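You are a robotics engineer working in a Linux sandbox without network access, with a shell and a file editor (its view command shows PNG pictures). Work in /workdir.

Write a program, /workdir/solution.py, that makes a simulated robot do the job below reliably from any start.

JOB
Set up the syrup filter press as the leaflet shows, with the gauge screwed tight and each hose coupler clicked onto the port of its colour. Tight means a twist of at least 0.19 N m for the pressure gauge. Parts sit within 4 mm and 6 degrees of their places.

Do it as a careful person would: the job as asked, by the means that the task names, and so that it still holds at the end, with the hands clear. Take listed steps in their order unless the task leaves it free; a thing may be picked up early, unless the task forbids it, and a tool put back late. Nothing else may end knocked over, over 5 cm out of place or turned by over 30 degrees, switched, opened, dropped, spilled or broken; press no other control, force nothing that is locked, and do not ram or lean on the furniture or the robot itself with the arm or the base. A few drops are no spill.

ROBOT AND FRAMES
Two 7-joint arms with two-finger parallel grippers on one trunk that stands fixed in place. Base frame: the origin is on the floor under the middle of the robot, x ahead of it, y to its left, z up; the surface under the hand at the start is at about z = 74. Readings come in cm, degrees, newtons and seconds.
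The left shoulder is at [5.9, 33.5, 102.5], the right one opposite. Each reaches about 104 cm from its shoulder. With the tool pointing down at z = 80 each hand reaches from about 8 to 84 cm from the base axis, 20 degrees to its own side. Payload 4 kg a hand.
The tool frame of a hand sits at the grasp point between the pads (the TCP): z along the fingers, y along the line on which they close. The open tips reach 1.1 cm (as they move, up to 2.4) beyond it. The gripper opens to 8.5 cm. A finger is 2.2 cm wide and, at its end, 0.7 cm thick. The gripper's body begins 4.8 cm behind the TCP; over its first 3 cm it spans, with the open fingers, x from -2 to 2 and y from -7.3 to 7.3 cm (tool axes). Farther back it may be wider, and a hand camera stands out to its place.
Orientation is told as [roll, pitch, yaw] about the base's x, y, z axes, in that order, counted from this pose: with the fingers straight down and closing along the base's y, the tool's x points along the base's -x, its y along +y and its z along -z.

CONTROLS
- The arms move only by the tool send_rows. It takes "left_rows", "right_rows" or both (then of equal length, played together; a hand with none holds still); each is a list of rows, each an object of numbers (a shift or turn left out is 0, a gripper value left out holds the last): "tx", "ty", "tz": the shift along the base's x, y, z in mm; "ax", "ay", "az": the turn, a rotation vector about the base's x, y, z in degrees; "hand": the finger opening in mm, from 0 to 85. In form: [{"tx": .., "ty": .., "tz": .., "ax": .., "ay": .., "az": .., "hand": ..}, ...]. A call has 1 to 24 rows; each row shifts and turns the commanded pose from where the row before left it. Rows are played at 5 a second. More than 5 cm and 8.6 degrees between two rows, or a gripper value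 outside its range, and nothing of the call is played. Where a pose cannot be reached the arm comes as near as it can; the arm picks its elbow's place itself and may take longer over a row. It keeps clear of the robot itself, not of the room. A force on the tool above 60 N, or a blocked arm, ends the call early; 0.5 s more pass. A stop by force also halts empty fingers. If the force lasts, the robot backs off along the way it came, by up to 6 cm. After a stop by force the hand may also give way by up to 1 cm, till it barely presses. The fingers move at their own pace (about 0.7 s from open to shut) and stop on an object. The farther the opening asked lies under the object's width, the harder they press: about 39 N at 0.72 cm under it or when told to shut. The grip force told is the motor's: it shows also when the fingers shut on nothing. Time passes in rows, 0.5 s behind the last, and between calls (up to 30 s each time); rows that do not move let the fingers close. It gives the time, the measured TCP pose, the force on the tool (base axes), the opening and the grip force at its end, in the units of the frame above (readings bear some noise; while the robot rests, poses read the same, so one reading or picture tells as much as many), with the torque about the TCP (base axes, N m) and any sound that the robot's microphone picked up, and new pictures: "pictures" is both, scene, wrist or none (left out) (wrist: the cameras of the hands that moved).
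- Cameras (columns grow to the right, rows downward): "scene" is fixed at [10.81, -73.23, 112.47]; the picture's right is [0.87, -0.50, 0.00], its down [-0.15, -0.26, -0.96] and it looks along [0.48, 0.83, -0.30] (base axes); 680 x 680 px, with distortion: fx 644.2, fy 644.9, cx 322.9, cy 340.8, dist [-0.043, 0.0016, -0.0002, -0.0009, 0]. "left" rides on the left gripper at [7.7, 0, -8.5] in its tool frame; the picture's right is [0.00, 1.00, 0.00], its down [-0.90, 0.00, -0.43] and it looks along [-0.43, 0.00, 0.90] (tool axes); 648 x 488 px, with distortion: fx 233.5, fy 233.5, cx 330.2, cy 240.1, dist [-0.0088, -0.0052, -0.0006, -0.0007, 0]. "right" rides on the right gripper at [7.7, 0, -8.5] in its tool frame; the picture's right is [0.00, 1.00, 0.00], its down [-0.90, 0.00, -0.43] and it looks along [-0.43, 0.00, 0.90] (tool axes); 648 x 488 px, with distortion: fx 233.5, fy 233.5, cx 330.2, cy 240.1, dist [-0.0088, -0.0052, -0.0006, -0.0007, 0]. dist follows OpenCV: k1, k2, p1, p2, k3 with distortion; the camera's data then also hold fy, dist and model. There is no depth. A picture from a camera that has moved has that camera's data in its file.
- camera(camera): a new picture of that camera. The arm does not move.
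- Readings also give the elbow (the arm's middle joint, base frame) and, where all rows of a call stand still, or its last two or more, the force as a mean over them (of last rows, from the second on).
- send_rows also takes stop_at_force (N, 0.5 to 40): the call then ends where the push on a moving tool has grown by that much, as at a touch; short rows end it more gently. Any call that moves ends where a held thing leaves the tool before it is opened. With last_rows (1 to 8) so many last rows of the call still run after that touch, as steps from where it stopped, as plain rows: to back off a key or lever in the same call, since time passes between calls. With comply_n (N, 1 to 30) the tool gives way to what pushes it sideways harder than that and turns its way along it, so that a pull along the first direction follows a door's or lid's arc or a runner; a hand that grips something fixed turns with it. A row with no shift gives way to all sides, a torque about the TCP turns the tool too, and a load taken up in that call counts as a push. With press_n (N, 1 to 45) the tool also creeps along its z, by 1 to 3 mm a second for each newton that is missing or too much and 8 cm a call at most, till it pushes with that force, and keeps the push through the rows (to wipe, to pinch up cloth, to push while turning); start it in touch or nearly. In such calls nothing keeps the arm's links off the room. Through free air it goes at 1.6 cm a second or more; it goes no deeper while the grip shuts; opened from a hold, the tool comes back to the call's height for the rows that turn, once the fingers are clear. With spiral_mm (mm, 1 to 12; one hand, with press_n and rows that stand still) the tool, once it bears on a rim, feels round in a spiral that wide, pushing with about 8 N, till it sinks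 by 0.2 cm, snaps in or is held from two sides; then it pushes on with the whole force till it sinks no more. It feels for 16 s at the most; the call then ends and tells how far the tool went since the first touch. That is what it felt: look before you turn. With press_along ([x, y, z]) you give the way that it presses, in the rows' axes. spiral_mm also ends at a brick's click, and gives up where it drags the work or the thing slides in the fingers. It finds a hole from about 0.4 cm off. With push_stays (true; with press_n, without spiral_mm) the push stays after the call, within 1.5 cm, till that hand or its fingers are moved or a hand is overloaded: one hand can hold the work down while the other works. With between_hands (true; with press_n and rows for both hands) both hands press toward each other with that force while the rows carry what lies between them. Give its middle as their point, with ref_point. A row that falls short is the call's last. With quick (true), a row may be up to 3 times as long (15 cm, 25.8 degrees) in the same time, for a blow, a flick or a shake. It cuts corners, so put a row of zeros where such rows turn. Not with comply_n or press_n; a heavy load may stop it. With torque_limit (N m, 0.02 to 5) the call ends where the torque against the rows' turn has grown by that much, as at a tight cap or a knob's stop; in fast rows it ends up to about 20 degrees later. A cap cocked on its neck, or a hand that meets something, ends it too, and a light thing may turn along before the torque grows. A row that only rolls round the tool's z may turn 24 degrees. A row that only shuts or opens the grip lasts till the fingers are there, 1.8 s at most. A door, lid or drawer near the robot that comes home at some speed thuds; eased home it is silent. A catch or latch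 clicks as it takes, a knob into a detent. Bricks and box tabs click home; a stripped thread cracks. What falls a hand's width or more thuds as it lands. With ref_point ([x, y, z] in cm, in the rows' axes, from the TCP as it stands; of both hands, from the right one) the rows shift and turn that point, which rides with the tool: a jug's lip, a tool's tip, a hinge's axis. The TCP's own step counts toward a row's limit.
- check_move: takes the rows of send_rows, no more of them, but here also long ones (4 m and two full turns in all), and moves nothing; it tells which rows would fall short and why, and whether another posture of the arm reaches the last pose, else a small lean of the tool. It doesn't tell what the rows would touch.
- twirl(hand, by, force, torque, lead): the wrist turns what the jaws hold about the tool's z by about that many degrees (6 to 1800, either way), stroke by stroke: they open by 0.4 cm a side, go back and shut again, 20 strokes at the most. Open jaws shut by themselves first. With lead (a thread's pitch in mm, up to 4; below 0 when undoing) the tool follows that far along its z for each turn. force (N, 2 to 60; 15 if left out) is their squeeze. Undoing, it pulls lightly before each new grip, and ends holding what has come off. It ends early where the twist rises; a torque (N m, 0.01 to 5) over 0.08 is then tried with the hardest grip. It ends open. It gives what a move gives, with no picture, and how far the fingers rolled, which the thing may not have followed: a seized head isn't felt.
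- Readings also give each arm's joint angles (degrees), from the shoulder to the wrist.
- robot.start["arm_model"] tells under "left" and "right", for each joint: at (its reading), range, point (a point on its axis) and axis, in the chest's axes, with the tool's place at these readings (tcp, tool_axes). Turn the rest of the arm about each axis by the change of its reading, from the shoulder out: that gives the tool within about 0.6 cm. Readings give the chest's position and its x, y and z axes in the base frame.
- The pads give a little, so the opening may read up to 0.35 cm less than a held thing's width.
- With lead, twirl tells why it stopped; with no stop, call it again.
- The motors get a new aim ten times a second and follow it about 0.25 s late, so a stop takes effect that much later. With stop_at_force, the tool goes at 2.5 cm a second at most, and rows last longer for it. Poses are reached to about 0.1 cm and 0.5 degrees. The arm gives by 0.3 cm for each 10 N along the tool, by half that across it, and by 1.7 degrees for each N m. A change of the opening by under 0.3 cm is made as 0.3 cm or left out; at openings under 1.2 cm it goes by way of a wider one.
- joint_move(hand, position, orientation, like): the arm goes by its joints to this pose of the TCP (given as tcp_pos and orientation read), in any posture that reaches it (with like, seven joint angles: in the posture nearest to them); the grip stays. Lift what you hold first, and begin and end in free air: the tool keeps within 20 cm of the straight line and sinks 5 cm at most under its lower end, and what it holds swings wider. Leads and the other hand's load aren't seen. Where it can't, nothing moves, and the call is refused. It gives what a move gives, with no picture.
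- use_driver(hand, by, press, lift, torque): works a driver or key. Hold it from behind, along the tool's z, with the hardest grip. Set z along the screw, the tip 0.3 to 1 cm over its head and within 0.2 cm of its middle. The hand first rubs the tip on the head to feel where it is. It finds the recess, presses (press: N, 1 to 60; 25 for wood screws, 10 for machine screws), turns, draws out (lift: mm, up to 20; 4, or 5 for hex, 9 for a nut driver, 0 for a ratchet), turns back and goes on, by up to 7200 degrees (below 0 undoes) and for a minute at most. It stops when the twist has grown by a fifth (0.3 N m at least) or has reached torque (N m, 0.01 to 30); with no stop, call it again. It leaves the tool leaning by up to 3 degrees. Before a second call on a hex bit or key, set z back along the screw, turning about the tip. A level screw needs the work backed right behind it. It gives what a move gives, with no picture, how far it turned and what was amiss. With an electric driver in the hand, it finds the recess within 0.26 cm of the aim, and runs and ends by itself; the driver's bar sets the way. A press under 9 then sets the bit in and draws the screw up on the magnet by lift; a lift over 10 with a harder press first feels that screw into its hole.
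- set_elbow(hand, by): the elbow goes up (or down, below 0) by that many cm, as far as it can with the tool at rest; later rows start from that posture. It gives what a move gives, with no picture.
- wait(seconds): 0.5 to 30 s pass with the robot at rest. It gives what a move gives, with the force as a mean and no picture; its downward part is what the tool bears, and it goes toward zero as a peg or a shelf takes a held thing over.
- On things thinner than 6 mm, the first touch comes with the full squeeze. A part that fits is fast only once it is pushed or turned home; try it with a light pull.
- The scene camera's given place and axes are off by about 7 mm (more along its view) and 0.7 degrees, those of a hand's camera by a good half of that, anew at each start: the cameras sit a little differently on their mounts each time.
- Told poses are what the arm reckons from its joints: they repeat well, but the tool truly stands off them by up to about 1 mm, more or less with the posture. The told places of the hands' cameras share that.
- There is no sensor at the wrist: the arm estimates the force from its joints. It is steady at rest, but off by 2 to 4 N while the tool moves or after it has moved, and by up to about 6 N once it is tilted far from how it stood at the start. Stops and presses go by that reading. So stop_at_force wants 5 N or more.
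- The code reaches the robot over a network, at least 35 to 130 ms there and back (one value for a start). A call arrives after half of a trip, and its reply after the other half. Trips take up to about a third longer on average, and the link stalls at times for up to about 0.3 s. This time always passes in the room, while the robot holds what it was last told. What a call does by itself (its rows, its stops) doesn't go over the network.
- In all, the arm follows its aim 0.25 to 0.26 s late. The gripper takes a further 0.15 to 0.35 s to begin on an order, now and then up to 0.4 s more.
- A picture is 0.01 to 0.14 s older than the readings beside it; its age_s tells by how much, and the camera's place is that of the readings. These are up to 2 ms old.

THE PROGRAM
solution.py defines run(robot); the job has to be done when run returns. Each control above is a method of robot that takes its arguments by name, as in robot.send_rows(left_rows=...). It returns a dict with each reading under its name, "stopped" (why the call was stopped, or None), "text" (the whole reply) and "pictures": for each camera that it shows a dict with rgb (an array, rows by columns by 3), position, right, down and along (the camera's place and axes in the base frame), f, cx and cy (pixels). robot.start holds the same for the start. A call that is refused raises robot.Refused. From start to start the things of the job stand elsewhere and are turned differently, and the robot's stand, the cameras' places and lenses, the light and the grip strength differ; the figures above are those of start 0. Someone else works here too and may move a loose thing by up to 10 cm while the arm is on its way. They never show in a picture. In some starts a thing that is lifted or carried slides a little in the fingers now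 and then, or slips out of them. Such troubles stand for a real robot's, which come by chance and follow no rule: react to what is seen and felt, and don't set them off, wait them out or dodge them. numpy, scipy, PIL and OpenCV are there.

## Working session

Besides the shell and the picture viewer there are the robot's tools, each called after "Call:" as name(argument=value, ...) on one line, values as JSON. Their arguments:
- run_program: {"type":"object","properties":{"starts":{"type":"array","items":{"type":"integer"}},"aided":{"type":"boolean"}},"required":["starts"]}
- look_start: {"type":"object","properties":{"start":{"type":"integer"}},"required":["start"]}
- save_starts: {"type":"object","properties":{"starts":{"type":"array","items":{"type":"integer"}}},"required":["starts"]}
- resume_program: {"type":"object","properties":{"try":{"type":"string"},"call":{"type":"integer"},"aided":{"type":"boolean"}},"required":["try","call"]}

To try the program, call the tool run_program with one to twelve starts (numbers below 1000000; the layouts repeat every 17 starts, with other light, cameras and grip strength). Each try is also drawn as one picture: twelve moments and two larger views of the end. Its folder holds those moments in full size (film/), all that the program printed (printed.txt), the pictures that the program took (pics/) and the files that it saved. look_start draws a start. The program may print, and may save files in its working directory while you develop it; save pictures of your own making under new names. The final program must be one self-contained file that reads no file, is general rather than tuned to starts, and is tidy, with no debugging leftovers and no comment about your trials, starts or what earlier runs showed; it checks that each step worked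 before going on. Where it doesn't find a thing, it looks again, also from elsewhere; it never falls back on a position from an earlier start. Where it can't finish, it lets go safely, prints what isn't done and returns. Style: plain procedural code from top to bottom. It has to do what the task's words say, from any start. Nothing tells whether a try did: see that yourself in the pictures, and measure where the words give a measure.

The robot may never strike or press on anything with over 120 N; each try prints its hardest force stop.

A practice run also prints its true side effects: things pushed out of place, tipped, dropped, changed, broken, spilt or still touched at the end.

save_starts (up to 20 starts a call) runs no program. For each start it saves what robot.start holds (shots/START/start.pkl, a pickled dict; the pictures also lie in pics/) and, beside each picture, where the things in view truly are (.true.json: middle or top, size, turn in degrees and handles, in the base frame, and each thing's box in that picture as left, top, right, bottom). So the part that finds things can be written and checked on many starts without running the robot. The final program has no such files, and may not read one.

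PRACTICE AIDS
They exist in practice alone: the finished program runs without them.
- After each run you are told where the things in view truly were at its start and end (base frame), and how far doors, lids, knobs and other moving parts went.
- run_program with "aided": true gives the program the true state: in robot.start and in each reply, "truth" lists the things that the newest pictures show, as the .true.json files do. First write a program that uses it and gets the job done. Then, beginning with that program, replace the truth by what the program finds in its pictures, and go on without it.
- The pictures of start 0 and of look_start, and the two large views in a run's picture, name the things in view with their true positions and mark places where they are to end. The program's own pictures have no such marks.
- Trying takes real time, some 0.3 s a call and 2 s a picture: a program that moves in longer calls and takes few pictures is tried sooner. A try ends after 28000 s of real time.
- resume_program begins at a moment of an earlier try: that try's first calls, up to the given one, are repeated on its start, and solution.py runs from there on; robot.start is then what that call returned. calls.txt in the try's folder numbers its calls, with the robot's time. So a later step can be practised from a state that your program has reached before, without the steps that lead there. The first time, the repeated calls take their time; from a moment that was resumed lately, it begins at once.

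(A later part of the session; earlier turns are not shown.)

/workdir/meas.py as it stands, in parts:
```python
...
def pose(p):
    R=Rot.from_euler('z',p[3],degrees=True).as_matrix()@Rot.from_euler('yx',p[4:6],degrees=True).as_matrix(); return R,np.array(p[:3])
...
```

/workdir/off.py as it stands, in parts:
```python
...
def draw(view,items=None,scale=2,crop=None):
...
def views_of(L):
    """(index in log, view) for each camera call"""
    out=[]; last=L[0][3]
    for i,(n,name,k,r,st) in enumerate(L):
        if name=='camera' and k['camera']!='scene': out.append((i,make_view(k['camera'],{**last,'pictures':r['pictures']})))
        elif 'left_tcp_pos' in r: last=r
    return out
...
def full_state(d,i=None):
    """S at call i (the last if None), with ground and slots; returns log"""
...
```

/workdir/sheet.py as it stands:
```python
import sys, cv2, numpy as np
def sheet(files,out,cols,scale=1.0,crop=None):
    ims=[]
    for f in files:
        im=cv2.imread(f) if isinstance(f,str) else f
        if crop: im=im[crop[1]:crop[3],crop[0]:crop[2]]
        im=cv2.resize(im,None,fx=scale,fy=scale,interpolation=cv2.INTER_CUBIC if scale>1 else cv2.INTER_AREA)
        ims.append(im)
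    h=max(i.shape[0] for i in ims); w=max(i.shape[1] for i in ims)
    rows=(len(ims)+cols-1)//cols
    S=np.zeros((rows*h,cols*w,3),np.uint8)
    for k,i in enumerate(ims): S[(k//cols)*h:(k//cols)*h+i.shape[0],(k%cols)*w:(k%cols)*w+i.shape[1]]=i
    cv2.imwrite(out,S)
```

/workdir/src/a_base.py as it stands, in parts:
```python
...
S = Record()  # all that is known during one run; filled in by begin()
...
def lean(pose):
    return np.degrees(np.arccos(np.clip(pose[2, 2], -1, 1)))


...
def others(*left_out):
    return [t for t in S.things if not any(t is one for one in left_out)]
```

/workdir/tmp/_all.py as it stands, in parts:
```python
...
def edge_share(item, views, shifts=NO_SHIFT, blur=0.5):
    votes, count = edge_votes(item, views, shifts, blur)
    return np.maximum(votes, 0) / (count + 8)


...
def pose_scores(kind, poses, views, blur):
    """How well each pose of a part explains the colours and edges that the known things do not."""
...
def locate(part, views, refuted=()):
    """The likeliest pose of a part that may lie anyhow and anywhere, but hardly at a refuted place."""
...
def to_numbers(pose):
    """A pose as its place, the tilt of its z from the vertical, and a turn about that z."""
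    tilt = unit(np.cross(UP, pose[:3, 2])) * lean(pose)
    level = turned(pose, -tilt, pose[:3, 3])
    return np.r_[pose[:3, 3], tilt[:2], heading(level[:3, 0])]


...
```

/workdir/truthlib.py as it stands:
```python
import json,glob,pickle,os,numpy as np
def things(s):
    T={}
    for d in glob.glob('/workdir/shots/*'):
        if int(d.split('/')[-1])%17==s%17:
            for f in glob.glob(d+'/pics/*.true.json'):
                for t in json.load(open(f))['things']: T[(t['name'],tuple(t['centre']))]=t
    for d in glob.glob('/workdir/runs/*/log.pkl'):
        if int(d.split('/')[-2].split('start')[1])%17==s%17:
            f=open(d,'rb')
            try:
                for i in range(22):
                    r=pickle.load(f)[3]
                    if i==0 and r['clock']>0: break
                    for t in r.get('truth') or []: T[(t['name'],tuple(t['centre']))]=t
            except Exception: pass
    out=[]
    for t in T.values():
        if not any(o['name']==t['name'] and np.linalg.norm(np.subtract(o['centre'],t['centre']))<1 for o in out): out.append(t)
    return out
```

View /workdir/runs/028_start102/film.png

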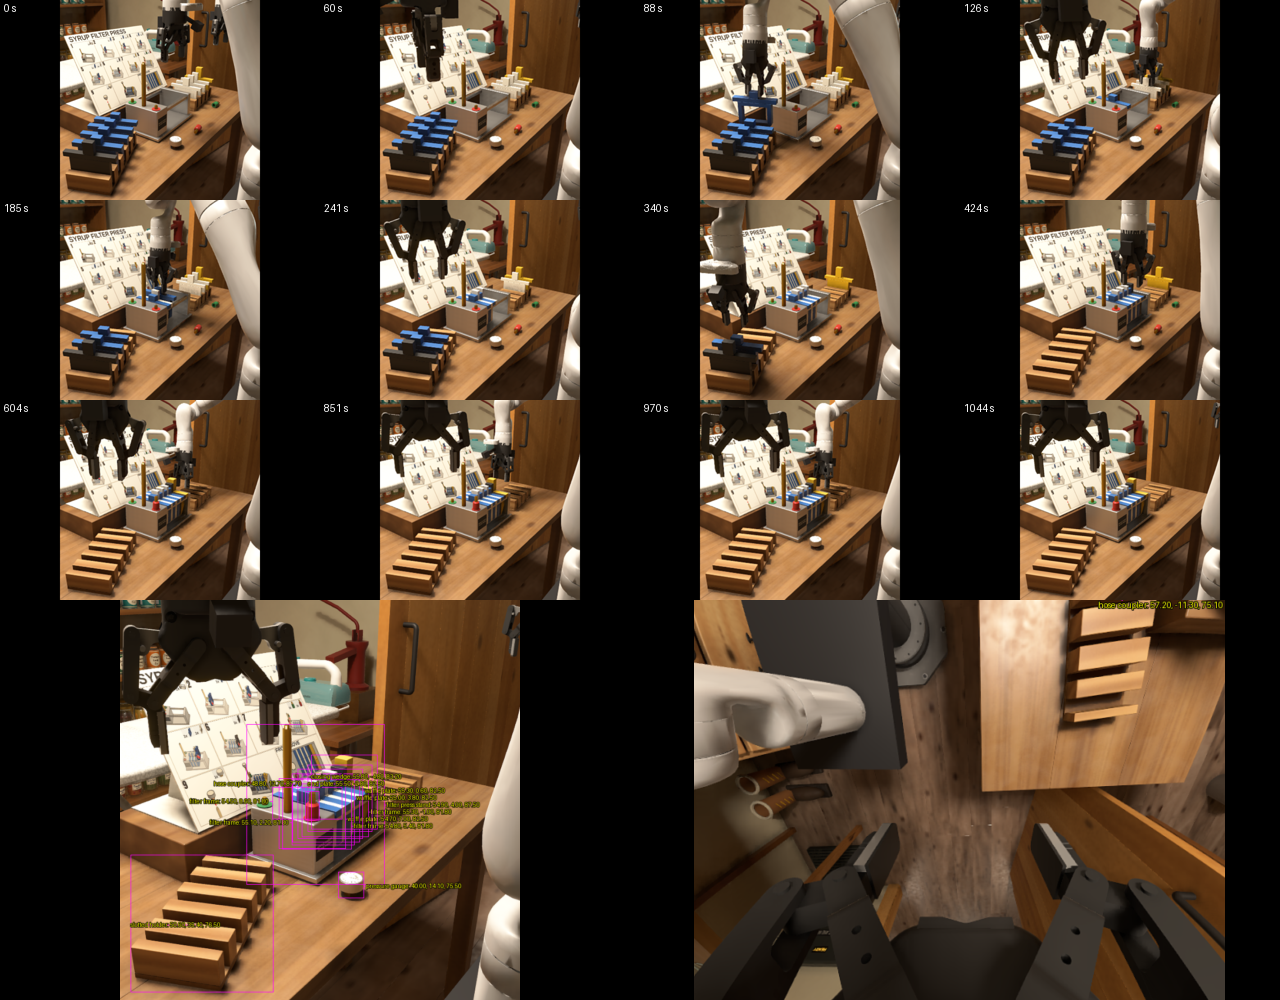

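```bash
cd /workdir && cat src/d_plan.py
```

```text
# ---------------------------------------------------------------- choosing a grip

APPROACH, LIFT, OPEN_BY = 5.0, 7.5, 1.2
DIRECT = 2.0  # a way that costs more is worse than laying the part down and gripping it anew
ANYWHERE_ELSE = 12.0  # the cost of a rest from which the part will have to be laid down once more


def side_grips(base, extra, width, half, heights, floors, overhangs, most_tilt, breadth=None):
    """Grips across a width, along the y of a base frame; the more of the face lies under the pads, the cheaper.

    The face reaches half to either side and over some heights. The pads end at a floor
    height and overhang the edge of the face that is farther from the hand.
    """
    breadth = breadth or half
    face = np.array(list(product(np.linspace(-breadth, breadth, 15), [0], np.linspace(*heights, 25))))
    for tilt, floor, overhang in product(span(most_tilt, 10), floors, overhangs):
        sine, cosine = np.sin(np.radians(min(abs(tilt), 90))), np.cos(np.radians(tilt))
        for side in {np.sign(tilt) or 1, np.sign(tilt) or -1}:
            tips = frame((side * (1.1 * abs(cosine) - half - overhang), 0, floor + 1.1 * sine), 0, tilt)
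            x, _, z = apply(inv(tips), face).T
            covered = (abs(x) < 1.1) & (z > 0) & (z < 3.7)
            area = covered.mean() * 2 * breadth * np.ptp(heights)
            if area > 0.9:
                cost = extra + 1.2 / area + 0.3 * abs(x[covered].mean()) + ((tilt - 10) / 130) ** 2
                tool = backed(base @ tips @ FINGERS_DOWN, tip_reach(width))
                yield Record(tool=tool, held=tool, width=width, opening=width + OPEN_BY, slack=0.0, cost=cost)


@lru_cache(None)
def grips_on(kind):
    """The tool poses, in a part's frame, by which it is best held."""
    if kind in THICK:
        floors = (EAR_TOP + 0.3, TALL["frame"] + 0.25, TALL["waffle"] + 0.25)
        tab = (EAR_TOP, TALL[kind]), floors, (-0.25, 0.25, 0.75, 1.25, 1.75), 90
        return [*side_grips(frame(), 0, TAB_WIDTH, THICK[kind] / 2, *tab),
                *side_grips(frame(yaw=90), 0.4, THICK[kind], TAB_WIDTH / 2, *tab)]
    if kind in COUPLERS:
        return [*side_grips(frame(), 0, 2 * COUPLER_RADIUS, COUPLER_RADIUS, (0, 2.4), (0.3,), (-0.25, -0.8), 140, 0.5)]
    return [*side_grips(frame(), 0, GAUGE_WIDTH, 0.85, (1.35, 3.0), (0.6, 1.1), (0.25, 0.5, 0.8), 150, 0.5)]


def rim_grips(kind):
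    """Yields grips on the ears, sides and foot of a plate, and on a frame's bars, for when its tab is out of reach."""
    half, ear = THICK[kind] / 2, frame((0, 0, (EAR_LOW + EAR_TOP) / 2), roll=-90)
    yield from side_grips(ear, 1, EAR_TOP - EAR_LOW, half, (5.45, 7.2), (5.7,), (-0.25, 0.25, 0.75), 90)
    upper, lower = [(5.45, 6.3, -90), (7.2, 8.75, -90), (4.5, EAR_TOP, 0)], [(5.45, 2, -90), (0, 0, 180), (4, 0, 180)]
    for y, z, roll in upper + lower * (kind != "wedge"):
        rim = frame((0, y, z), roll=roll) @ frame(yaw=90)
        yield from side_grips(rim, 1, THICK[kind], 1.5, (-2.5, 0), (-2.5,), (0,), 50)
    bars = [(4.83, 4.6, 0, 1.25), (0, 0.65, 90, 1.3), (2.8, 8.15, 90, 2.5)] * (kind == "frame")
    for (y, z, yaw, width), pitch in product(bars, (90, -90)):
        face = frame((0, y, z), pitch=pitch) @ frame(yaw=yaw)
        yield from side_grips(face, 0.8, width, 1.1, (-half, half), (0.3 - half,), (0,), 40)


def pinch_sites(part):
    """Yields where a lying part can be pinched: a frame with y across it and z upward, and what of it is in the way."""
    up = part.pose[2, :3]
    level = unit(np.cross(up, UP) + (1e-6, 0, 0))
    if part.kind in THICK:
        sites = [((0, 0, TALL[part.kind] - 0.7), np.array([0, 1, 0]), TAB_WIDTH, np.s_[:1])]
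        sites += [((0, y, (EAR_LOW + EAR_TOP) / 2), UP, EAR_TOP - EAR_LOW, np.s_[1:]) for y in (-6.8, 6.8)]
    elif part.kind in COUPLERS:
        sites = [(1.2 * UP, level, 2 * COUPLER_RADIUS, np.s_[:0]), (4.3 * UP, level, BARB_WIDTH, np.s_[:2]),
                 (COUPLER_LENGTH / 2 * UP, UP, COUPLER_LENGTH, np.s_[:0])]
    else:
        sites = [(2.2 * UP, level, GAUGE_WIDTH, np.s_[:0]), (DIAL / 2 * UP, UP, DIAL, np.s_[:0])]
    for middle, across, width, rest in sites:
        pose, along = frame(middle), unit(np.cross(across, up + 1e-6))
        pose[:3, :3] = np.column_stack([along, across, np.cross(along, across)])
        yield Record(pose=pose, width=width, round=across is level, rest=[Record(pose=part.pose, solids=part.solids[rest])])


def pinch_pose(site, flip, roll, tilt, along, aside, depth):
    tips = site.pose @ frame(roll=roll) @ frame((along, 0, 0), pitch=tilt) @ frame((0, aside, -depth), flip)
    return backed(tips @ FINGERS_DOWN, tip_reach(site.width))


def pinches(part):
    """Yields the roomiest finger tip grips on a part that lies in a corner."""
    def room_and_cost(trials):
        keys = with_retreat(way_down_to(part.pose) @ [[pinch_pose(site, flip, *trial)] for trial in trials])
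        room = np.min([clearance(hand, keys[:, key], site.width + gap, world)
                       for key, gap in ((1, 0), (1, 0.9), (2, 0.9), (3, 0.9))], 0)
        return room, (3.0 - 4 * np.minimum(room, 0.3) + abs(trials) @ (0, 0, 0.3, 1, -1)
                      + 20 * np.maximum(strain(hand, keys).max(1) - 0.9, 0))

    for site, hand, flip in product(pinch_sites(part), HANDS, (0, 180)):
        world, most_roll = surroundings(part, added=site.rest), 50 if site.round else 15
        bounds = (-most_roll, most_roll), (-60, 60), (-0.6, 0.6), (-0.3, 0.3), (0.3, 0.9)
        best = differential_evolution(lambda trials: room_and_cost(trials.T)[1], bounds, maxiter=20, popsize=8,
                                      seed=S.random, polish=False, updating="deferred", vectorized=True).x
        (room,), (cost,) = room_and_cost(best[None])
        slack, settled = max(0.1 - room, 0), best * (site.round, 1, 1, 0, 1)
        if slack < 0.6:
            yield Record(tool=pinch_pose(site, flip, *best), held=pinch_pose(site, flip, *settled), width=site.width,
                         opening=site.width + 0.9, slack=slack, cost=cost + 30 * slack * part.snags)


def symmetries(kind):
    return np.array([frame(yaw=yaw) for yaw in range(0, 360, 180 if kind in THICK else 15)])


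def effort(hand, tools, slack=0.0):
    """The cost of the hardest among some tool poses (last axis); infinite out of reach."""
    most = strain(hand, tools).max(-1)
    return np.where(most <= 1 + slack / 2, 0.7 * most ** 2, np.inf)


def way_down_to(pose):
    return np.array([shifted(pose, LIFT * UP), pose])


def with_retreat(tools):
    """Adds the poses by which the open hand leaves the last of some tool poses."""
    last = tools[..., -1:, :, :]
    return np.concatenate([tools, backed(last, APPROACH / 2), backed(last, APPROACH)], -3)


def unobstructed(hand, options, costs, width, opening, world, slack):
    """Which rows of tool poses are within reach and, but for some slack, touch nothing."""
    left = np.flatnonzero(np.isfinite(costs))
    for keys, gap in ((np.s_[-3:-2], width), (np.s_[-3:], opening), (np.s_[:-3], width)):
        if len(left):
            spare = clearance(hand, options[left, keys].reshape(-1, 4, 4), gap, world)
            left = left[spare.reshape(len(left), -1).min(1) >= -slack]
    return left


def plans(part, goals, most=20.0, grips=None):
    """Yields ways to take a part and set it at one of the goals, the cheapest first, up to a cost."""
    world, turns, grips = surroundings(part), symmetries(part.kind), grips or grips_on(part.kind)
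    tools = np.array([grip.tool for grip in grips])[:, None, None]
    ways = [way_down_to(part.pose)] + [goal.way for goal in goals]
    keys = [with_retreat(way @ turns[:, None] @ tools) for way in ways]
    efforts = {hand: [effort(hand, options) for options in keys] for hand in HANDS}
    queue = [(grip.cost + goal.cost + efforts[hand][0][g].min() + efforts[hand][n][g].min(), hand, g, n, ())
             for hand, (g, grip), (n, goal) in product(HANDS, enumerate(grips), enumerate(goals, 1))]

    @lru_cache(None)
    def free(hand, g, n):
        return unobstructed(hand, keys[n][g], efforts[hand][n][g], grips[g].width, grips[g].opening,
                            goals[n - 1].world if n else world, grips[g].slack)

    heapify(queue)
    while queue and queue[0][0] < most:
        cost, hand, g, n, checked = heappop(queue)
        grip, goal = grips[g], goals[n - 1]
        if checked:
            yield Record(hand=hand, grip=grip, tool=turns[checked[0]] @ grip.tool, goal=goal, cost=cost)
        elif len(free(hand, g, 0)) and len(free(hand, g, n)):
            firsts, lasts = free(hand, g, 0), free(hand, g, n)
            swing = (posture(hand, keys[0][g][firsts, 0]).joints[:, None]
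                     - posture(hand, keys[n][g][lasts, 0]).joints)
            total = efforts[hand][0][g][firsts, None] + efforts[hand][n][g][lasts] + norm(swing, axis=2) / 1000
            heappush(queue, (grip.cost + goal.cost + total.min(), hand, g, n, (firsts[total.min(1).argmin()],)))


def cheapest(part, goals, most):
    return next((plan.cost for plan in plans(part, goals, most)), np.inf)


def deliveries(hand, part, goals):
    """Yields the tool poses that take a held part to one of the goals, the cheapest first."""
    now, width = tool_pose(hand), opening_of(hand)
    grips = symmetries(part.kind)[:, None] @ inv(part.pose) @ now
    for slack in (0.1, 0.25, 0.45):
        found = []
        for goal in goals:
            keys = with_retreat(goal.way @ grips)
            swing = norm(posture(hand, keys[:, 0]).joints - posture(hand, now).joints, axis=1)
            costs = goal.cost + effort(hand, keys, slack) + np.sqrt(swing) / 25
            found += [(costs[n], keys[n, :-2])
                      for n in unobstructed(hand, keys, costs, width, width + OPEN_BY, goal.world, slack)]
        for _, tools in sorted(found, key=lambda one: one[0])[:2]:
            yield tools


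def on_stand(x, y, z, yaw=0.0):
    return S.stand.pose @ frame((x, y, z), yaw)


def in_stand(part):
    return inv(S.stand.pose) @ part.pose


def along_rails(plate):
    return apply(in_stand(plate), (0, 0, EAR_LOW))[0]


def stack_end():
    """Where the plates that hang in the stand end, along its x."""
    return max([HEAD_FACE] + [along_rails(plate) + THICK[plate.kind] / 2 for plate in S.stack])


def stack_place(index):
    """Where the middle of a plate of the closed stack belongs, along the stand's x."""
    return HEAD_FACE + sum(THICK[kind] + 0.01 for kind in STACK[:index]) + THICK[STACK[index]] / 2


def pushed_stack(face):
    """The plates in the stand as they will be when pushed as far as a face."""
    pushed = []
    for plate in S.stack[::-1]:
        excess = max(along_rails(plate) + THICK[plate.kind] / 2 - face, 0)
        pushed.insert(0, thing(plate.kind, shifted(plate.pose, -excess * S.stand.pose[:3, 0])))
        face -= THICK[plate.kind]
    return pushed


def plate_goal(part, gap):
    """Down behind the stack and along the rails: home, or short of it by a gap, to be gripped anew."""
    half = THICK[part.kind] / 2
    end = stack_end() + gap + half if gap else stack_place(len(S.stack))
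    entry = end if gap else min(stack_end() + half + 0.7, (stack_end() + TAIL_FACE) / 2)
    top = PLATE_SEAT + max([EAR_TOP] + [TALL[plate.kind] for plate in S.stack]) + 2.0
    corners = (entry, top), (entry, PLATE_SEAT + 0.25), (end, PLATE_SEAT + 0.25), (end, PLATE_SEAT)
    cost = 0 if not gap else 1.0 + 0.1 * gap if end + half + 0.5 < TAIL_FACE else np.inf
    return Record(way=np.array([on_stand(x, 0, z) for x, z in corners]), cost=cost,
                  world=surroundings(part, *S.stack, added=pushed_stack(end - half)))


def port_pose(kind, height):
    return on_stand(PORT_X, PORT_Y if COLOUR[kind] == "green" else -PORT_Y, height)


def goals_for(part):
    """Where a part belongs: each goal has the part's way in, a cost, and what is in the way."""
    if part.kind in THICK:
        return [plate_goal(part, gap) for gap in (0, 2.2, 4.0)]
    if part.kind in COUPLERS:
        way = [port_pose(part.kind, PORT_TOP + 2), port_pose(part.kind, PORT_SEAT)]
    else:
        way = [on_stand(PORT_X, 0, z, yaw) for z, yaw in
               ((PIPE_TOP + 2, 0), (PIPE_SEAT, -30), (PIPE_SEAT, 30), (PIPE_SEAT, 0))]
    return [Record(way=np.array(way), cost=0, world=surroundings(part))]


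def seat_of(part):
    return goals_for(part)[0].way[-1]


def free_spots(part, count):
    """Roomy places on the table, well away from its edges."""
    spots = S.stand.pose[:3, 3] + level_shifts(44, 1)
    outside, near = off_table(spots), (S.stand.pose[:3, 3] + part.pose[:3, 3]) / 2
    merit = (distance(gather(others(part)), spots + 3 * UP, 9.0) - 0.04 * norm(spots - near, axis=1)
             - np.where(outside < 0, 0.3 * np.maximum(outside + 4, 0), np.inf))
    for _ in range(count):
        best = spots[merit.argmax()]
        merit[norm(spots - best, axis=1) < 10] = -np.inf
        yield best


def grounded(kind, turn):
    """The pose of a part, so turned, that rests on the origin."""
    points = apply(turn, skin(solids(kind), 0.5))
    return shifted(turn, -np.r_[points[:, :2].mean(0), points[:, 2].min()])


def resting_poses(kind, spot):
    """The ways in which a part can be left at a spot of the table."""
    turns = [frame()] * (kind == "gauge") + [frame(yaw=yaw, pitch=90) for yaw in range(0, 360, 30)]
    return [shifted(grounded(kind, turn), spot) for turn in turns]


def rest_goal(part, pose, cost=0.0):
    return Record(way=way_down_to(shifted(pose, 0.1 * UP)), cost=cost, world=surroundings(part))


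def layovers(part, most):
    """Goals at which a part can be left to be gripped anew, each with the cost of bringing it on from there."""
    found, present, goals = [], part.pose, goals_for(part)
    rolls = (0, SIDEWAYS, -SIDEWAYS) if part.kind in THICK else ()
    groups = [(-0.2, [part.slot @ grounded(part.kind, frame(roll=roll)) for roll in rolls])]
    groups += [(0.8, resting_poses(part.kind, spot)) for spot in free_spots(part, 5)]
    for room, poses in groups:
        for part.pose in poses if sum(goal.cost < ANYWHERE_ELSE - 2 for goal in found) < 8 else ():
            if room_for(gather(others(part)), part.pose[None], skin(part.solids, 1.0))[0] > room:
                upright = [goal for goal in found if lean(goal.way[-1]) < 80]
                onward = min(cheapest(part, goals, most), 0.5 + cheapest(part, upright, 2 * most))
                far = 0.02 * norm(difference(present, part.pose)[0])
                found.append(rest_goal(part, part.pose, min(onward + far, ANYWHERE_ELSE - far)))
    part.pose = present
    return found
```

```bash
cd /workdir && cat off.py && cat src/y_dev.py devtail.py && cat t_pocket.py
```

```text
"""offline helpers: load the sources, logs; draw"""
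import glob, pickle, time, sys, os
src=''.join(open(f).read() for f in sorted(glob.glob('/workdir/src/*.py')))
open('/workdir/tmp/_all.py','w').write(src)
exec(compile(src,'/workdir/tmp/_all.py','exec'),globals())
np.set_printoptions(precision=2,suppress=True,linewidth=200)
from sheet import sheet
import truthlib
def load(d):
    out=[]
    if not os.path.exists(d+'/log.pkl'): d=glob.glob(f'/workdir/runs/{d}')[0]
    with open(d+'/log.pkl','rb') as f:
        while True:
            try: e=pickle.load(f)
            except Exception: break
            r=e[3]
            for c,p in (r.get('pictures') or {}).items(): p['rgb']=cv2.imdecode(p['rgb'],1)[:,:,::-1]
            out.append(e)
    return out
class Fake:
    Refused=Exception
    def __init__(s,start): s.start=start
def draw(view,items=None,scale=2,crop=None):
    im=cv2.resize(view.rgb.astype(np.uint8)[:,:,::-1],None,fx=scale,fy=scale,interpolation=cv2.INTER_CUBIC).copy()
    items=S.things if items is None else items
    for it in items:
        world=gather(others(it)+[it,view.gripper])
        try: _,at,_=seen_edges(view,it,world,sample_step(it)/1.5)
        except ValueError: continue
        for u,v in (at+0.5)*scale-0.5: cv2.circle(im,(int(round(u*8)),int(round(v*8))),5,(255,0,255),-1,cv2.LINE_AA,3)
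    if crop is not None:
        c=(pixels(projection(view),np.array([crop[0]]))[0]*scale).astype(int); h=crop[1]
        im=cv2.copyMakeBorder(im,h,h,h,h,0); c=np.clip(c,0,[im.shape[1]-2*h,im.shape[0]-2*h]); im=im[c[1]:c[1]+2*h,c[0]:c[0]+2*h]
    return im
def truth_world(s):
    """fills S.things from the saved truth of a layout"""
    begin(Fake(pickle.load(open(f'/workdir/shots/{s%17}/start.pkl','rb'))))
    T=truthlib.things(s); nc=0
    st=[t for t in T if 'stand' in t['name']][0]
    S.stand=thing('stand',frame((*st['centre'][:2],74),st['yaw'])); S.things.append(S.stand)
    lf=[t for t in T if 'leaflet' in t['name']] or [dict(centre=[st['centre'][0]+25.5,st['centre'][1]],yaw=-90)]
    base=frame((*lf[0]['centre'][:2],74),lf[0]['yaw']+90)@frame((-9.63,0,0))
    S.things+=[thing('plinth',base),thing('leaflet',base@LEAFLET_ON_PLINTH)]
    for t in T:
        c=t['centre']
        if t['name'] in ('end plate','closing wedge'):
            rack='frame rack' if t['name']=='end plate' else 'waffle rack'; P=frame((*c[:2],74),t['yaw'])@frame((10 if rack=='frame rack' else -7.5,0,0))
            S.things.append(thing(rack.replace('rack','holder'),P))
            S.things+=[thing(k,P@frame(sl)) for sl,k in zip(slots(rack),RACKS[rack])]
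        if 'gauge' in t['name']: S.things.append(thing('gauge',frame((*c[:2],74))))
        if 'coupler' in t['name']:
            S.things.append(thing(COUPLERS[nc],frame((*c[:2],75.14),t['yaw'])@frame((-2.3,0,0),0,90))); nc+=1
def restore(st):
    S.things=[thing(k,p.copy()) for k,p in st['things']]; S.mount=dict(st['mount'])
    if S.things: S.stand=S.things[0]
def views_of(L):
    """(index in log, view) for each camera call"""
    out=[]; last=L[0][3]
    for i,(n,name,k,r,st) in enumerate(L):
        if name=='camera' and k['camera']!='scene': out.append((i,make_view(k['camera'],{**last,'pictures':r['pictures']})))
        elif 'left_tcp_pos' in r: last=r
    return out
def show(d,which,cols=3,scale=1,over=True):
    L=load(d); begin(Fake(L[0][3])); V=dict(views_of(L)); ims=[]
    for i in which:
        restore(L[min(i+1,len(L)-1)][4]); ims.append(draw(V[i],None if over else [],scale=scale))
    sheet(ims,'/workdir/tmp/s.png',cols)
def zoom(d,which,kind,cols=3,scale=4,half=220,over=True):
    L=load(d); begin(Fake(L[0][3])); V=dict(views_of(L)); ims=[]
    for i in which:
        restore(L[min(i+1,len(L)-1)][4]); v=V[i]
        it=min([t for t in S.things if t.kind==kind],key=lambda t:norm(t.pose[:3,3]-v.gripper.pose[:3,3]))
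        ims.append(draw(v,None if over else [],scale=scale,crop=(apply(it.pose,(0,0,8 if kind in THICK else 2)),half)))
    sheet(ims,'/workdir/tmp/s.png',cols)
def state_at(d,i):
    """S as it was after call i"""
    L=load(d); begin(Fake(L[0][3])); restore(L[min(i+1,len(L)-1)][4])
    S.reply=[e[3] for e in L[:i+1] if 'left_tcp_pos' in e[3]][-1]; S.aim={h:tool_pose(h) for h in HANDS}
    inside = lambda t: (abs(in_stand(t)[:2, 3]) < (12, 7)).all()
    S.stack = sorted([t for t in S.things if t.kind in THICK and inside(t) and t.pose[2, 3] < 77], key=lambda t: in_stand(t)[0, 3])
    S.fitted = [t for t in S.things if t.kind in COUPLERS and inside(t) and t.pose[2, 3] < 86]
    return L
def nearest(hand): return min([t for t in S.things if t.kind in COLOUR],key=lambda t:norm(apply(t.pose,(0,0,10 if t.kind in THICK else 2))-tool_pose(hand)[:3,3]))
def entries(d):
    f=open(d+'/log.pkl','rb')
    while True:
        try: yield pickle.load(f)
        except Exception: return
def dirs(args): return [x for a in args for x in sorted(glob.glob('/workdir/runs/'+a))]
def decode(r):
    return {c:{**p,'rgb':cv2.imdecode(p['rgb'],1)[:,:,::-1]} for c,p in r['pictures'].items()}
def middle_of(p): return apply(p.pose,(0,0,(TALL.get(p.kind) or {'gauge':3.07,'stand':27}.get(p.kind,4.58))/2))
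def truth_for(p,truth):
    c=[t for t in truth if t['name']==_NAMES[p.kind]]
    return min(c,key=lambda t:norm(middle_of(p)-t['centre'])) if c else None
def set_stack():
    inside = lambda t: (abs(in_stand(t)[:2, 3]) < (12, 7)).all()
    S.stack = sorted([t for t in S.things if t.kind in THICK and inside(t) and t.pose[2, 3] < 77], key=lambda t: in_stand(t)[0, 3])
    S.fitted = [t for t in S.things if t.kind in COUPLERS and inside(t) and t.pose[2, 3] < 86]
def looks(d):
    """yields (n, hand, reply with pictures, truth) with S restored to before the look"""
    for n,name,k,r,st in entries(d):
        if n==0: begin(Fake(r))
        if 'left_tcp_pos' in r: S.reply=r
        for h in HANDS:
            if name=='send_rows' and k.get(h+'_rows',[{}])[0].get('hand')==0: S.lifted_by=tool_pose(h)
        if name=='camera' and k['camera']!='scene' and len(st['things'])>8:
            restore(st); set_stack(); yield n,k['camera'],(lambda: make_view(k['camera'],{**S.reply,'pictures':decode(r)})),r.get('truth')
def case_views(c):
    begin(Fake(c['start'])); restore(c['state']); set_stack()
    corners = np.vstack([apply(t.pose, skin(t.solids, 30)) for t in S.things]); S.ground = cv2.convexHull(corners[:, :2].astype(np.float32))
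    return [make_view(h,{**r,'pictures':decode(r)}) for h,r in c['views']]
def full_state(d,i=None):
    """S at call i (the last if None), with ground and slots; returns log"""
    L=load(d); i=len(L)-2 if i is None else i
    begin(Fake(L[0][3])); first=[e[4] for e in L if len(e[4]['things'])>12][0]; restore(first)
    ground=cv2.convexHull(np.vstack([apply(t.pose, skin(t.solids, 30)) for t in S.things])[:,:2].astype(np.float32)); was=S.things
    restore(L[min(i+1,len(L)-1)][4]); S.ground=ground
    S.reply=[e[3] for e in L[:i+1] if 'left_tcp_pos' in e[3]][-1]; S.aim={h:tool_pose(h) for h in HANDS}
    set_stack(); S.stack=[t for t in S.stack if lean(t.pose)<10]
    for t in others(*S.stack):
        if t.kind in THICK and lean(t.pose)>10:
            free=[w for w in was if w.kind==t.kind and all(norm(w.pose[:3,3]-o.pose[:3,3])>1 for o in S.things if o.kind==t.kind)]
            t.slot=max(free,key=lambda w:norm(in_stand(w)[:3,3])).pose
    return L
TRUTH = []
_NAMES = {'frame': 'filter frame', 'waffle': 'waffle plate', 'end plate': 'end plate', 'wedge': 'closing wedge', 'gauge': 'pressure gauge', 'red coupler': 'hose coupler', 'green coupler': 'hose coupler', 'stand': 'filter press stand', 'frame rack': 'slotted holder', 'waffle rack': 'slotted holder'}
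def report(what, items, views):
    for item in items:
        h = TALL.get(item.kind) or {'gauge': 3.07, 'stand': 27.0}.get(item.kind, 5 if 'rack' in item.kind else 4.58)
        c = apply(item.pose, (0, 0, h / 2))
        ts = [t for t in TRUTH if t['name'] == _NAMES.get(item.kind)]
        t = min(ts, key=lambda t: norm(c - t['centre'])) if ts else None
        rel = to_numbers(in_stand(item) @ frame((0, 0, EAR_LOW if item.kind in THICK else 0))) if what == 'placed' else np.r_[c, to_numbers(item.pose)[3:]]
        if what != 'placed' or item is items[-1]:
            print(what, item.kind, rel, 'edge', edge_share(item, views)[0].round(2), 'col', colour_share(item, views)[0].round(2), *(['err', (c - t['centre']).round(2), 'true yaw', t['yaw'], 'tilt', t['tilt']] if t else []))
    if len(views) > 3: print('   mounts', *[np.r_[difference(np.eye(4), S.mount[h])] for h in HANDS])
def describe(p):
    g = p.tool; tilt = (180 - lean(g)) * np.sign(g[2, 0] + 1e-6)
    return f"{p.hand[0]}{p.grip.width:.1f}/{tilt:.0f}{'g' if p.goal.cost else ''}{'s%.2f' % p.grip.slack if p.grip.slack else ''}:{p.cost:.1f}"
def judge():
    pass


# ---- development wrapper
import pickle as _pk, time as _tm
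_run = run
class _Spy:
    def __init__(s, r): s.r = r; s.start = r.start; s.Refused = r.Refused; s.n = 0; s.f = open('log.pkl', 'wb'); s.t0 = _tm.process_time(); s.save('start', {}, r.start)
    def save(s, name, k, r):
        r = dict(r)
        if r.get('truth') and r.get('pictures'): TRUTH[:] = r['truth']
        if r.get('pictures'): r['pictures'] = {c: {**p, 'rgb': cv2.imencode('.jpg', np.asarray(p['rgb'])[:, :, ::-1], [1, 96, cv2.IMWRITE_JPEG_SAMPLING_FACTOR, 0x111111])[1]} for c, p in r['pictures'].items()}
        st = dict(things=[(t.kind, t.pose.copy()) for t in getattr(S, 'things', [])], mount=dict(getattr(S, 'mount', {})), table=getattr(S, 'table', 74))
        _pk.dump((s.n, name, k, r, st), s.f); s.f.flush()
    def __getattr__(s, name):
        def f(**k):
            s.n += 1
            r = getattr(s.r, name)(**k); s.save(name, k, r)
            h = k.get('hand') or ('left' if 'left_rows' in k else 'right' if 'right_rows' in k else None)
            extra = [l[:230] for l in r['text'].split('\n') if not l.startswith(('left_', 'right_', 'chest', 'clock')) and 'joints allow' not in l]
            if name == 'check_move':
                if 'short' in r['text']: print(f'   #{s.n} check', extra)
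            elif h: print(f'   #{s.n}', r['clock'], name[:5], h[0], {a: b for a, b in k.items() if not a.endswith('rows') and a not in ('hand', 'position', 'orientation', 'like', 'press_along')} or '', r[h + '_tcp_pos'], r[h + '_orientation'], 'F', r[h + '_ft_force'], 'T', r[h + '_wrist_torque'], 'w', r[h + '_grip_width'], 'q', [round(x) for x in r[h + '_joint angles']], *extra)
            else: print(f'   #{s.n}', name, *k.values(), *[e for e in extra if 'sound' in e or 'heard' in e])
            return r
        return f
def run(robot):
    np.set_printoptions(precision=2, suppress=True, linewidth=200)
    spy = _Spy(robot); w = _tm.time()
    _run(spy)
    spy.camera(camera='scene'); judge()
    print('cpu', round(_tm.process_time() - spy.t0), 'wall', round(_tm.time() - w)); print(' ' * 2500)
from off import *
for d,kind in (('027_start88','waffle'),('027_start92','waffle'),('027_start91','red coupler')):
    L=full_state(d,len(load(d))-1); p=[t for t in S.things if t.kind==kind and lean(t.pose)>20][0]; t0=time.time()
    P=list(pinches(p)); print(d,[(round(g.width,1),round(float(g.cost),1),round(float(g.slack),2),round(float(norm(difference(g.tool,g.held)[1])))) for g in P],round(time.time()-t0))
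    G=layovers(p,3.8 if kind in THICK else 1.8)
    print('   ',[describe(q) for q in islice(plans(p,G,grips=P),3)] if P else None,round(time.time()-t0))
```

```bash
cd /workdir && cat src/a_base.py
```

```text
"""Sets up the syrup filter press: plates, wedge, hose couplers, pressure gauge.

Things are found by fitting their outlines to the pictures of the hand cameras.
Grips and ways are chosen by testing reach and clearance against those shapes.
Lengths are in cm, angles in degrees; a pose is a 4 x 4 matrix in the base frame.
"""
from functools import lru_cache
from heapq import heapify, heappop, heappush
from itertools import islice, product
from types import SimpleNamespace as Record

import cv2
import numpy as np
from numpy.linalg import inv, norm
from scipy import ndimage
from scipy.optimize import differential_evolution
from scipy.spatial import ConvexHull
from scipy.spatial.transform import Rotation

S = Record()  # all that is known during one run; filled in by begin()

HANDS = ("left", "right")
SIDE = {"left": 1, "right": -1}
OTHER = {"left": "right", "right": "left"}
UP = np.array([0.0, 0.0, 1.0])
FINGERS_DOWN = np.diag([-1.0, 1.0, -1.0, 1.0])
TABLE_HEIGHT = 74.0


# ---------------------------------------------------------------- poses

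def frame(at=(0, 0, 0), yaw=0.0, pitch=0.0, roll=0.0):
    pose = np.eye(4)
    pose[:3, :3] = Rotation.from_euler("xyz", [roll, pitch, yaw], degrees=True).as_matrix()
    pose[:3, 3] = at
    return pose


def apply(pose, points):
    return np.asarray(points, float) @ pose[:3, :3].T + pose[:3, 3]


def shifted(pose, by):
    pose = pose.copy()
    pose[..., :3, 3] += by
    return pose


def turned(pose, vector, pivot):
    turn = np.eye(4)
    turn[:3, :3] = Rotation.from_rotvec(vector, degrees=True).as_matrix()
    turn[:3, 3] = pivot - turn[:3, :3] @ pivot
    return turn @ pose


def backed(tool, by):
    return shifted(tool, -by * tool[..., :3, 2])


def difference(start, end):
    """The shift and the rotation vector that lead from one pose to another."""
    turn = Rotation.from_matrix(end[:3, :3] @ start[:3, :3].T).as_rotvec(degrees=True)
    return end[:3, 3] - start[:3, 3], turn


def heading(vector):
    return np.degrees(np.arctan2(vector[1], vector[0]))


def lean(pose):
    return np.degrees(np.arccos(np.clip(pose[2, 2], -1, 1)))


def wrap(angle):
    return (angle + 180) % 360 - 180


def unit(vectors):
    return vectors / (norm(vectors, axis=-1, keepdims=True) + 1e-9)


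def span(reach, step):
    count = int(round(reach / step))
    return np.arange(-count, count + 1) * step


# ---------------------------------------------------------------- shapes
# The stand's x runs from its head block to its tail wall; a plate's x goes through
# its thickness. Each origin lies in the middle of the underside, with z up.

STACK = ("frame", "waffle", "frame", "waffle", "frame", "waffle", "frame", "end plate", "wedge")
THICK = {"frame": 2.0, "waffle": 1.2, "end plate": 1.6, "wedge": 2.4}
TALL = {"frame": 11.6, "waffle": 13.0, "end plate": 13.0, "wedge": 14.4}
COLOUR = {"frame": "blue", "waffle": "white", "end plate": "dark", "wedge": "yellow",
          "red coupler": "red", "green coupler": "green", "gauge": "white"}
COUPLERS = ("red coupler", "green coupler")
FITTINGS = (*COUPLERS, "gauge")
RACKS = {"frame rack": ("end plate", "frame", "frame", "frame", "frame"),
         "waffle rack": ("waffle", "waffle", "waffle", "wedge")}
TAB_WIDTH, EAR_LOW, EAR_TOP, SLOT_FLOOR = 3.0, 8.1, 9.4, 0.8
HEAD_FACE, TAIL_FACE, RAIL_TOP = -5.73, 10.25, 10.1
PLATE_SEAT = RAIL_TOP - EAR_LOW
PORT_X, PORT_Y, PORT_SEAT, PORT_TOP = -10.35, 5.2, 11.4, 12.6
PIPE_SEAT, PIPE_TOP = 26.2, 27.0
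COUPLER_RADIUS, COUPLER_LENGTH, BARB_WIDTH = 1.14, 4.6, 1.15
GAUGE_WIDTH, DIAL = 4.15, 3.09
SIDEWAYS = 77.5  # a plate's lean when it stands on an ear and a corner
LEAFLET_ON_PLINTH = frame((0, 0, 8.55), pitch=29.8)
UNSEEN, SMOOTH, SHARP = range(3)  # which edges of a solid show: none, its silhouette, or all


def box(x, y, z, drawn=SHARP):
    """A solid: middle, half sizes, whether it is round, which of its edges show."""
    limits = np.array([v if np.ndim(v) else (-v, v) for v in (x, y, z)], float)
    return np.r_[limits.mean(1), abs(limits[:, 1] - limits[:, 0]) / 2, 0, drawn]


def drum(x, y, radius, z, drawn=SHARP):
    return np.array([x, y, np.mean(z), radius, radius, (z[1] - z[0]) / 2, 1, drawn])


def ring(x, y, z, radius):
    angles = np.radians(np.arange(0, 360, 45))
    return [(x + radius * np.cos(a), y + radius * np.sin(a), z) for a in angles]


def slots(rack):
    return [np.array([5.0 * i - 2.5 * (len(RACKS[rack]) - 1), 0, SLOT_FLOOR])
            for i in range(len(RACKS[rack]))]


def holder_solids(rack):
    half = 2.5 * len(RACKS[rack]) + 0.4
    cuts = [slot[0] + side * (THICK[kind] / 2 + 0.15)
            for slot, kind in zip(slots(rack), RACKS[rack]) for side in (-1, 1)]
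    walls = np.reshape([-half, *cuts, half], (-1, 2))
    return [box(half, 6, (0, SLOT_FLOOR))] + [box(wall, 6, (SLOT_FLOOR, 5)) for wall in walls]


@lru_cache(None)
def solids(kind):
    if kind in THICK:
        half = THICK[kind] / 2
        rows = [box(half, 7.2, (EAR_LOW, EAR_TOP)), box(half, TAB_WIDTH / 2, (EAR_TOP, TALL[kind]))]
        if kind == "frame":
            rows += [box(half, 5.45, z) for z in ((0.3, 1.3), (6.9, EAR_LOW))]
            rows += [box(half, (4.2 * side, 5.45 * side), (1.3, 6.9)) for side in (-1, 1)]
        elif kind == "wedge":
            rows += [box(half, 5.45, (4.5, EAR_LOW)), box(half, 5.45, (3.0, 4.5), UNSEEN)]
        else:
            rows += [box(half, 5.45, (0.3, EAR_LOW))]
        rows += [box(0.5, 5.0, (0, 3.0 if kind == "wedge" else 0.3), UNSEEN)]
    elif kind in COUPLERS:
        rows = [drum(0, 0, 1.14, (0, 2.38), SMOOTH), drum(0, 0, 0.8, (2.38, 2.78), SMOOTH),
                drum(0, 0, 0.55, (2.78, 4.6))]
    elif kind == "gauge":
        rows = [drum(0, 0, 1.1, (0, 1.35), SMOOTH), drum(0, 0, 2.1, (1.35, 3.03)),
                drum(0, 0, 1.95, (2.9, DIAL))]
    elif kind == "stand":
        rows = [box(12.85, 8, (0, 1.4)), box((-12.22, -5.83), 6.9, (1.4, 11.2)),
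                box((10.3, 12.1), 6.9, (1.4, 10.8)), drum(PORT_X, 0, 0.71, (11.2, PIPE_SEAT)),
                drum(PORT_X, 0, 0.45, (PIPE_SEAT, PIPE_TOP))]
        for side in (-1, 1):
            rows += [box((-5.83, 10.3), (5.66 * side, 6.52 * side), (8.9, RAIL_TOP)),
                     drum(PORT_X, PORT_Y * side, 1.49, (11.2, PORT_SEAT)),
                     drum(PORT_X, PORT_Y * side, 0.52, (PORT_SEAT, PORT_TOP))]
    elif kind in RACKS:
        rows = holder_solids(kind)
        for slot, plate in zip(slots(kind), RACKS[kind]):
            rows += list(solids(plate) + np.r_[slot, np.zeros(5)])
    elif kind == "pad rim":
        rows = [box((1.08, 1.1), 0.26, (-2.73, 0.7))]
    elif kind == "leaflet":
        rows = [box((0, 0.1), 21, (0, 30.0)), box((0.1, 8), 21, (0, 30.0), UNSEEN)]
    elif kind == "plinth":
        rows = [box((-0.7, 19.7), 24.9, (0, 8.0)), box((8, 19), 21, (8.0, 20), UNSEEN)]
    else:
        rows = holder_solids(kind.replace("holder", "rack"))
    return np.array(rows)


@lru_cache(None)
def marks(kind):
    """Points on a thing's surface, by the colour they should show."""
    if kind in THICK:
        half = THICK[kind] / 2
        points = [(0, y, EAR_TOP) for y in (-6.5, -4.5, -2.5, 2.5, 4.5, 6.5)] + [(0, 0, TALL[kind])]
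        points += [(x, y, z) for x in (-half, half)
                   for y, z in ((0, 10.5), (-6, 8.8), (6, 8.8), (-4.9, 6), (4.9, 6))]
        found = {COLOUR[kind]: points}
    elif kind in COUPLERS:
        found = {COLOUR[kind]: [p for z in (0.4, 1.2, 2.0) for p in ring(0, 0, z, 1.14)]}
    elif kind == "gauge":
        found = {"white": ring(0, 0, DIAL, 0.6) + ring(0, 0, DIAL, 1.4)}
    elif kind == "stand":
        found = {"red": ring(PORT_X, -PORT_Y, PORT_SEAT, 1.0),
                 "green": ring(PORT_X, PORT_Y, PORT_SEAT, 1.0)}
    elif kind == "leaflet":
        found = {"white": [(0, y, z) for y in (-20, -10, 0, 10, 20) for z in (1, 8, 15, 22, 29)]}
    else:
        found = {}
        for slot, plate in zip(slots(kind), RACKS[kind]) if kind in RACKS else ():
            found.setdefault(COLOUR[plate], []).extend(marks(plate)[COLOUR[plate]][:7] + slot)
    return {colour: np.array(points, float) for colour, points in found.items()}


def tip_reach(opening):
    """How far the finger tips stand beyond the TCP."""
    return np.sqrt(5.7 ** 2 - (opening / 2 - 0.6) ** 2) - 3.3


def finger_solids(opening):
    gap, tip = opening / 2, tip_reach(opening)
    halves = [(1.1, (gap, gap + 0.72), (tip - 3.75, tip)), (0.8, (gap + 0.72, gap + 1.45), (tip - 4.4, tip - 0.6))]
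    return np.array([box(x, side * np.array(y), z) for x, y, z in halves for side in (-1, 1)])


def link_solids(opening):
    """The bars that carry the fingers, each as a chain of small blocks."""
    gap, tip = opening / 2, tip_reach(opening)
    swing = np.arcsin((0.6 - gap) / 5.7) + 0.58
    knuckle = (3.06 + 3.17 * np.cos(swing), 3.17 * np.sin(swing) - 8.35)
    inner, outer = (gap + 0.75, tip - 4.45), (gap + 2.55, tip - 5.1)
    bars = [(1.85, inner, (1.32, -7.75), 7), (1.35, outer, knuckle, 7), (1.35, knuckle, (3.06, -8.35), 4),
            (0.8, inner, outer, 3)]
    return np.array([box(x, (side * y - 0.55, side * y + 0.55), (z - 0.55, z + 0.55))
                     for x, one, two, count in bars for y, z in np.linspace(one, two, count) for side in (-1, 1)])


def palm_solids():
    """The gripper's body with the camera and its bracket."""
    return np.array([box(2.0, 3.7, (-10, -7.6)), box(2.0, 2.0, (-7.6, -5.0)), drum(0, 0, 3.8, (-22, -10)),
                     box((-5.4, -3), 1.75, (-12, -8.2)), box((3.5, 7.5), 4.7, (-16.4, -14)),
                     box((3.7, 7), 0.6, (-12.5, -10)), box((6.5, 9.8), 1.3, (-11.4, -8.2))])


def thing(kind, pose):
    """slot and source are where it first and last rested, seen whether its pose is confirmed, done whether it is installed."""
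    return Record(kind=kind, pose=pose, solids=solids(kind), slot=pose, source=pose,
                  seen=False, done=False, fell=False, threaded=False, misses=0, snags=0)


def gather(things):
    """All solids of some things, each with its own axes and middle in the base frame."""
    rows = np.vstack([t.solids for t in things])
    return Record(axes=np.array([t.pose[:3, :3] for t in things for _ in t.solids]),
                  middle=np.vstack([apply(t.pose, t.solids[:, :3]) for t in things]),
                  half=rows[:, 3:6], round=rows[:, 6] > 0)


def distance(world, points, within=8.0):
    """From each point to the nearest solid (below zero inside), told up to a limit."""
    nearest = np.full(len(points), float(within))
    extent = np.einsum("mij,mj->mi", abs(world.axes), world.half) + within
    close = ((world.middle + extent > points.min(0)) & (world.middle - extent < points.max(0))).all(1)
    for axes, middle, half, is_round in zip(world.axes[close], world.middle[close], world.half[close],
                                            world.round[close]):
        offset = points - middle
        near = np.flatnonzero(np.einsum("ij,ij->i", offset, offset) < (norm(half) + within) ** 2)
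        if len(near):
            local = axes.T @ offset[near].T
            if is_round:
                out = np.array([np.hypot(local[0], local[1]) - half[0], abs(local[2]) - half[2]])
            else:
                out = abs(local) - half[:, None]
            gap = np.sqrt((np.maximum(out, 0) ** 2).sum(0)) + np.minimum(out.max(0), 0)
            nearest[near] = np.minimum(nearest[near], gap)
    return nearest


def first_hit(world, eye, points):
    """Where the ray from the eye through each point first meets a solid; 1 is at the point."""
    scale = world.axes / np.maximum(world.half - 0.03, 0.01)[:, None, :]
    start = np.einsum("mi,mij->jm", eye - world.middle, scale)[..., None]
    ray = scale.transpose(2, 0, 1) @ (points - eye).T + 1e-9
    one, two = (-1 - start) / ray, (1 - start) / ray
    enter, leave = np.minimum(one, two), np.maximum(one, two)
    if world.round.any():
        s, r = start[:2, world.round], ray[:2, world.round]
        a, b = (r * r).sum(0), (r * s).sum(0)
        root = np.sqrt(np.maximum(b * b - a * ((s * s).sum(0) - 1), 0))
        enter[:2, world.round], leave[:2, world.round] = (-b - root) / a, (-b + root) / a
    enter, leave = enter.max(0), leave.min(0)
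    return np.where((enter < leave) & (leave > 0), enter, np.inf).min(0)


def hidden(world, eye, points):
    return first_hit(world, eye, points) < 1


def others(*left_out):
    return [t for t in S.things if not any(t is one for one in left_out)]
```

```bash
cd /workdir && ./py - <<'E'
from off import *
d='028_start96'
L=full_state(d,98); V=dict(views_of(L))
g=[t for t in S.things if t.kind=='waffle' and lean(t.pose)>20]
print(len(g))
L=full_state(d,96); g=[t for t in S.things if t.kind=='waffle' and lean(t.pose)>20][0]; S.things=others(g)
print(to_numbers(g.pose))
vs=[V[i] for i in (69,81,94,98)]
g.source=g.slot
f=locate(g,vs)
for x in S.fits: print(x.place, round(x.score,2), round(x.likeness), [round(pose_scores('waffle',x.pose[None],[v],0.5)[0]) for v in vs], [edge_share(x,[v])[0].round(2) for v in vs], edge_share(x,vs[2:])[0].round(2))
sheet([draw(v,[g,f],scale=1) for v in [V[i] for i in (51,58,61,66,69,81,84,88,94,98)]],'tmp/s.png',4)
E
```

```text
0
[ 39.18  -8.93  78.83   1.86  67.61 -91.83]
[ 43.16 -21.62  80.72] 0.04 -157 [-1, 0, -68, -87] [np.float64(0.0), np.float64(0.0), np.float64(0.03), np.float64(0.05)] 0.04
[44.59 -8.81 80.97] 0.47 61 [58, 0, 43, -26] [np.float64(0.4), np.float64(0.0), np.float64(0.44), np.float64(0.54)] 0.5
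[39.76 -4.22 81.21] 0.0 11 [-13, 0, 32, 12] [np.float64(0.14), np.float64(0.0), np.float64(0.53), np.float64(0.13)] 0.36
[38.35 -3.61 80.53] 0.0 -18 [-40, 0, 37, 11] [np.float64(0.02), np.float64(0.0), np.float64(0.65), np.float64(0.1)] 0.43
[38.69 -4.62 80.36] 0.0 -16 [-17, 0, 18, 1] [np.float64(0.05), np.float64(0.0), np.float64(0.25), np.float64(0.05)] 0.18
[40.64  0.87 76.14] 0.31 55 [23, 5, 27, 4] [np.float64(0.14), np.float64(0.25), np.float64(0.49), np.float64(0.57)] 0.54
[40.72  1.3  78.27] 0.3 46 [24, -1, 24, 0] [np.float64(0.22), np.float64(0.0), np.float64(0.44), np.float64(0.0)] 0.38
[40.67  0.87 76.37] 0.29 69 [36, 6, 37, -9] [np.float64(0.23), np.float64(0.03), np.float64(0.51), np.float64(0.07)] 0.39
[38.2  20.09 74.93] 0.22 -6 [-3, 77, 0, -4] [np.float64(0.0), np.float64(0.25), np.float64(0.09), np.float64(0.03)] 0.06
[38.   19.73 74.37] 0.23 -6 [0, 59, 1, -8] [np.float64(0.0), np.float64(0.24), np.float64(0.03), np.float64(0.11)] 0.11
[38.19 20.12 74.78] 0.22 -7 [-4, 60, 0, -3] [np.float64(0.0), np.float64(0.25), np.float64(0.07), np.float64(0.05)] 0.08
[ 77.81 -15.71  88.74] 0.04 0 [0, 0, 0, 45] [np.float64(0.0), np.float64(0.0), np.float64(0.0), np.float64(0.11)] 0.11
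[ 62.46 -19.9   98.1 ] 0.36 0 [0, 0, 0, 37] [np.float64(0.0), np.float64(0.0), np.float64(0.0), np.float64(0.49)] 0.49
[ 62.22 -19.97  98.05] 0.37 0 [0, 0, 0, 45] [np.float64(0.0), np.float64(0.0), np.float64(0.0), np.float64(0.55)] 0.55
[41.76 16.36 82.76] 0.0 39 [13, 24, 4, 10] [np.float64(0.29), np.float64(0.31), np.float64(0.15), np.float64(0.3)] 0.22
[39.03 18.39 75.21] 0.0 10 [0, 45, 0, 5] [np.float64(0.0), np.float64(0.1), np.float64(0.13), np.float64(0.34)] 0.36
[41.82 18.69 80.93] 0.0 9 [4, 43, -5, 5] [np.float64(0.17), np.float64(0.3), np.float64(0.16), np.float64(0.18)] 0.19
```

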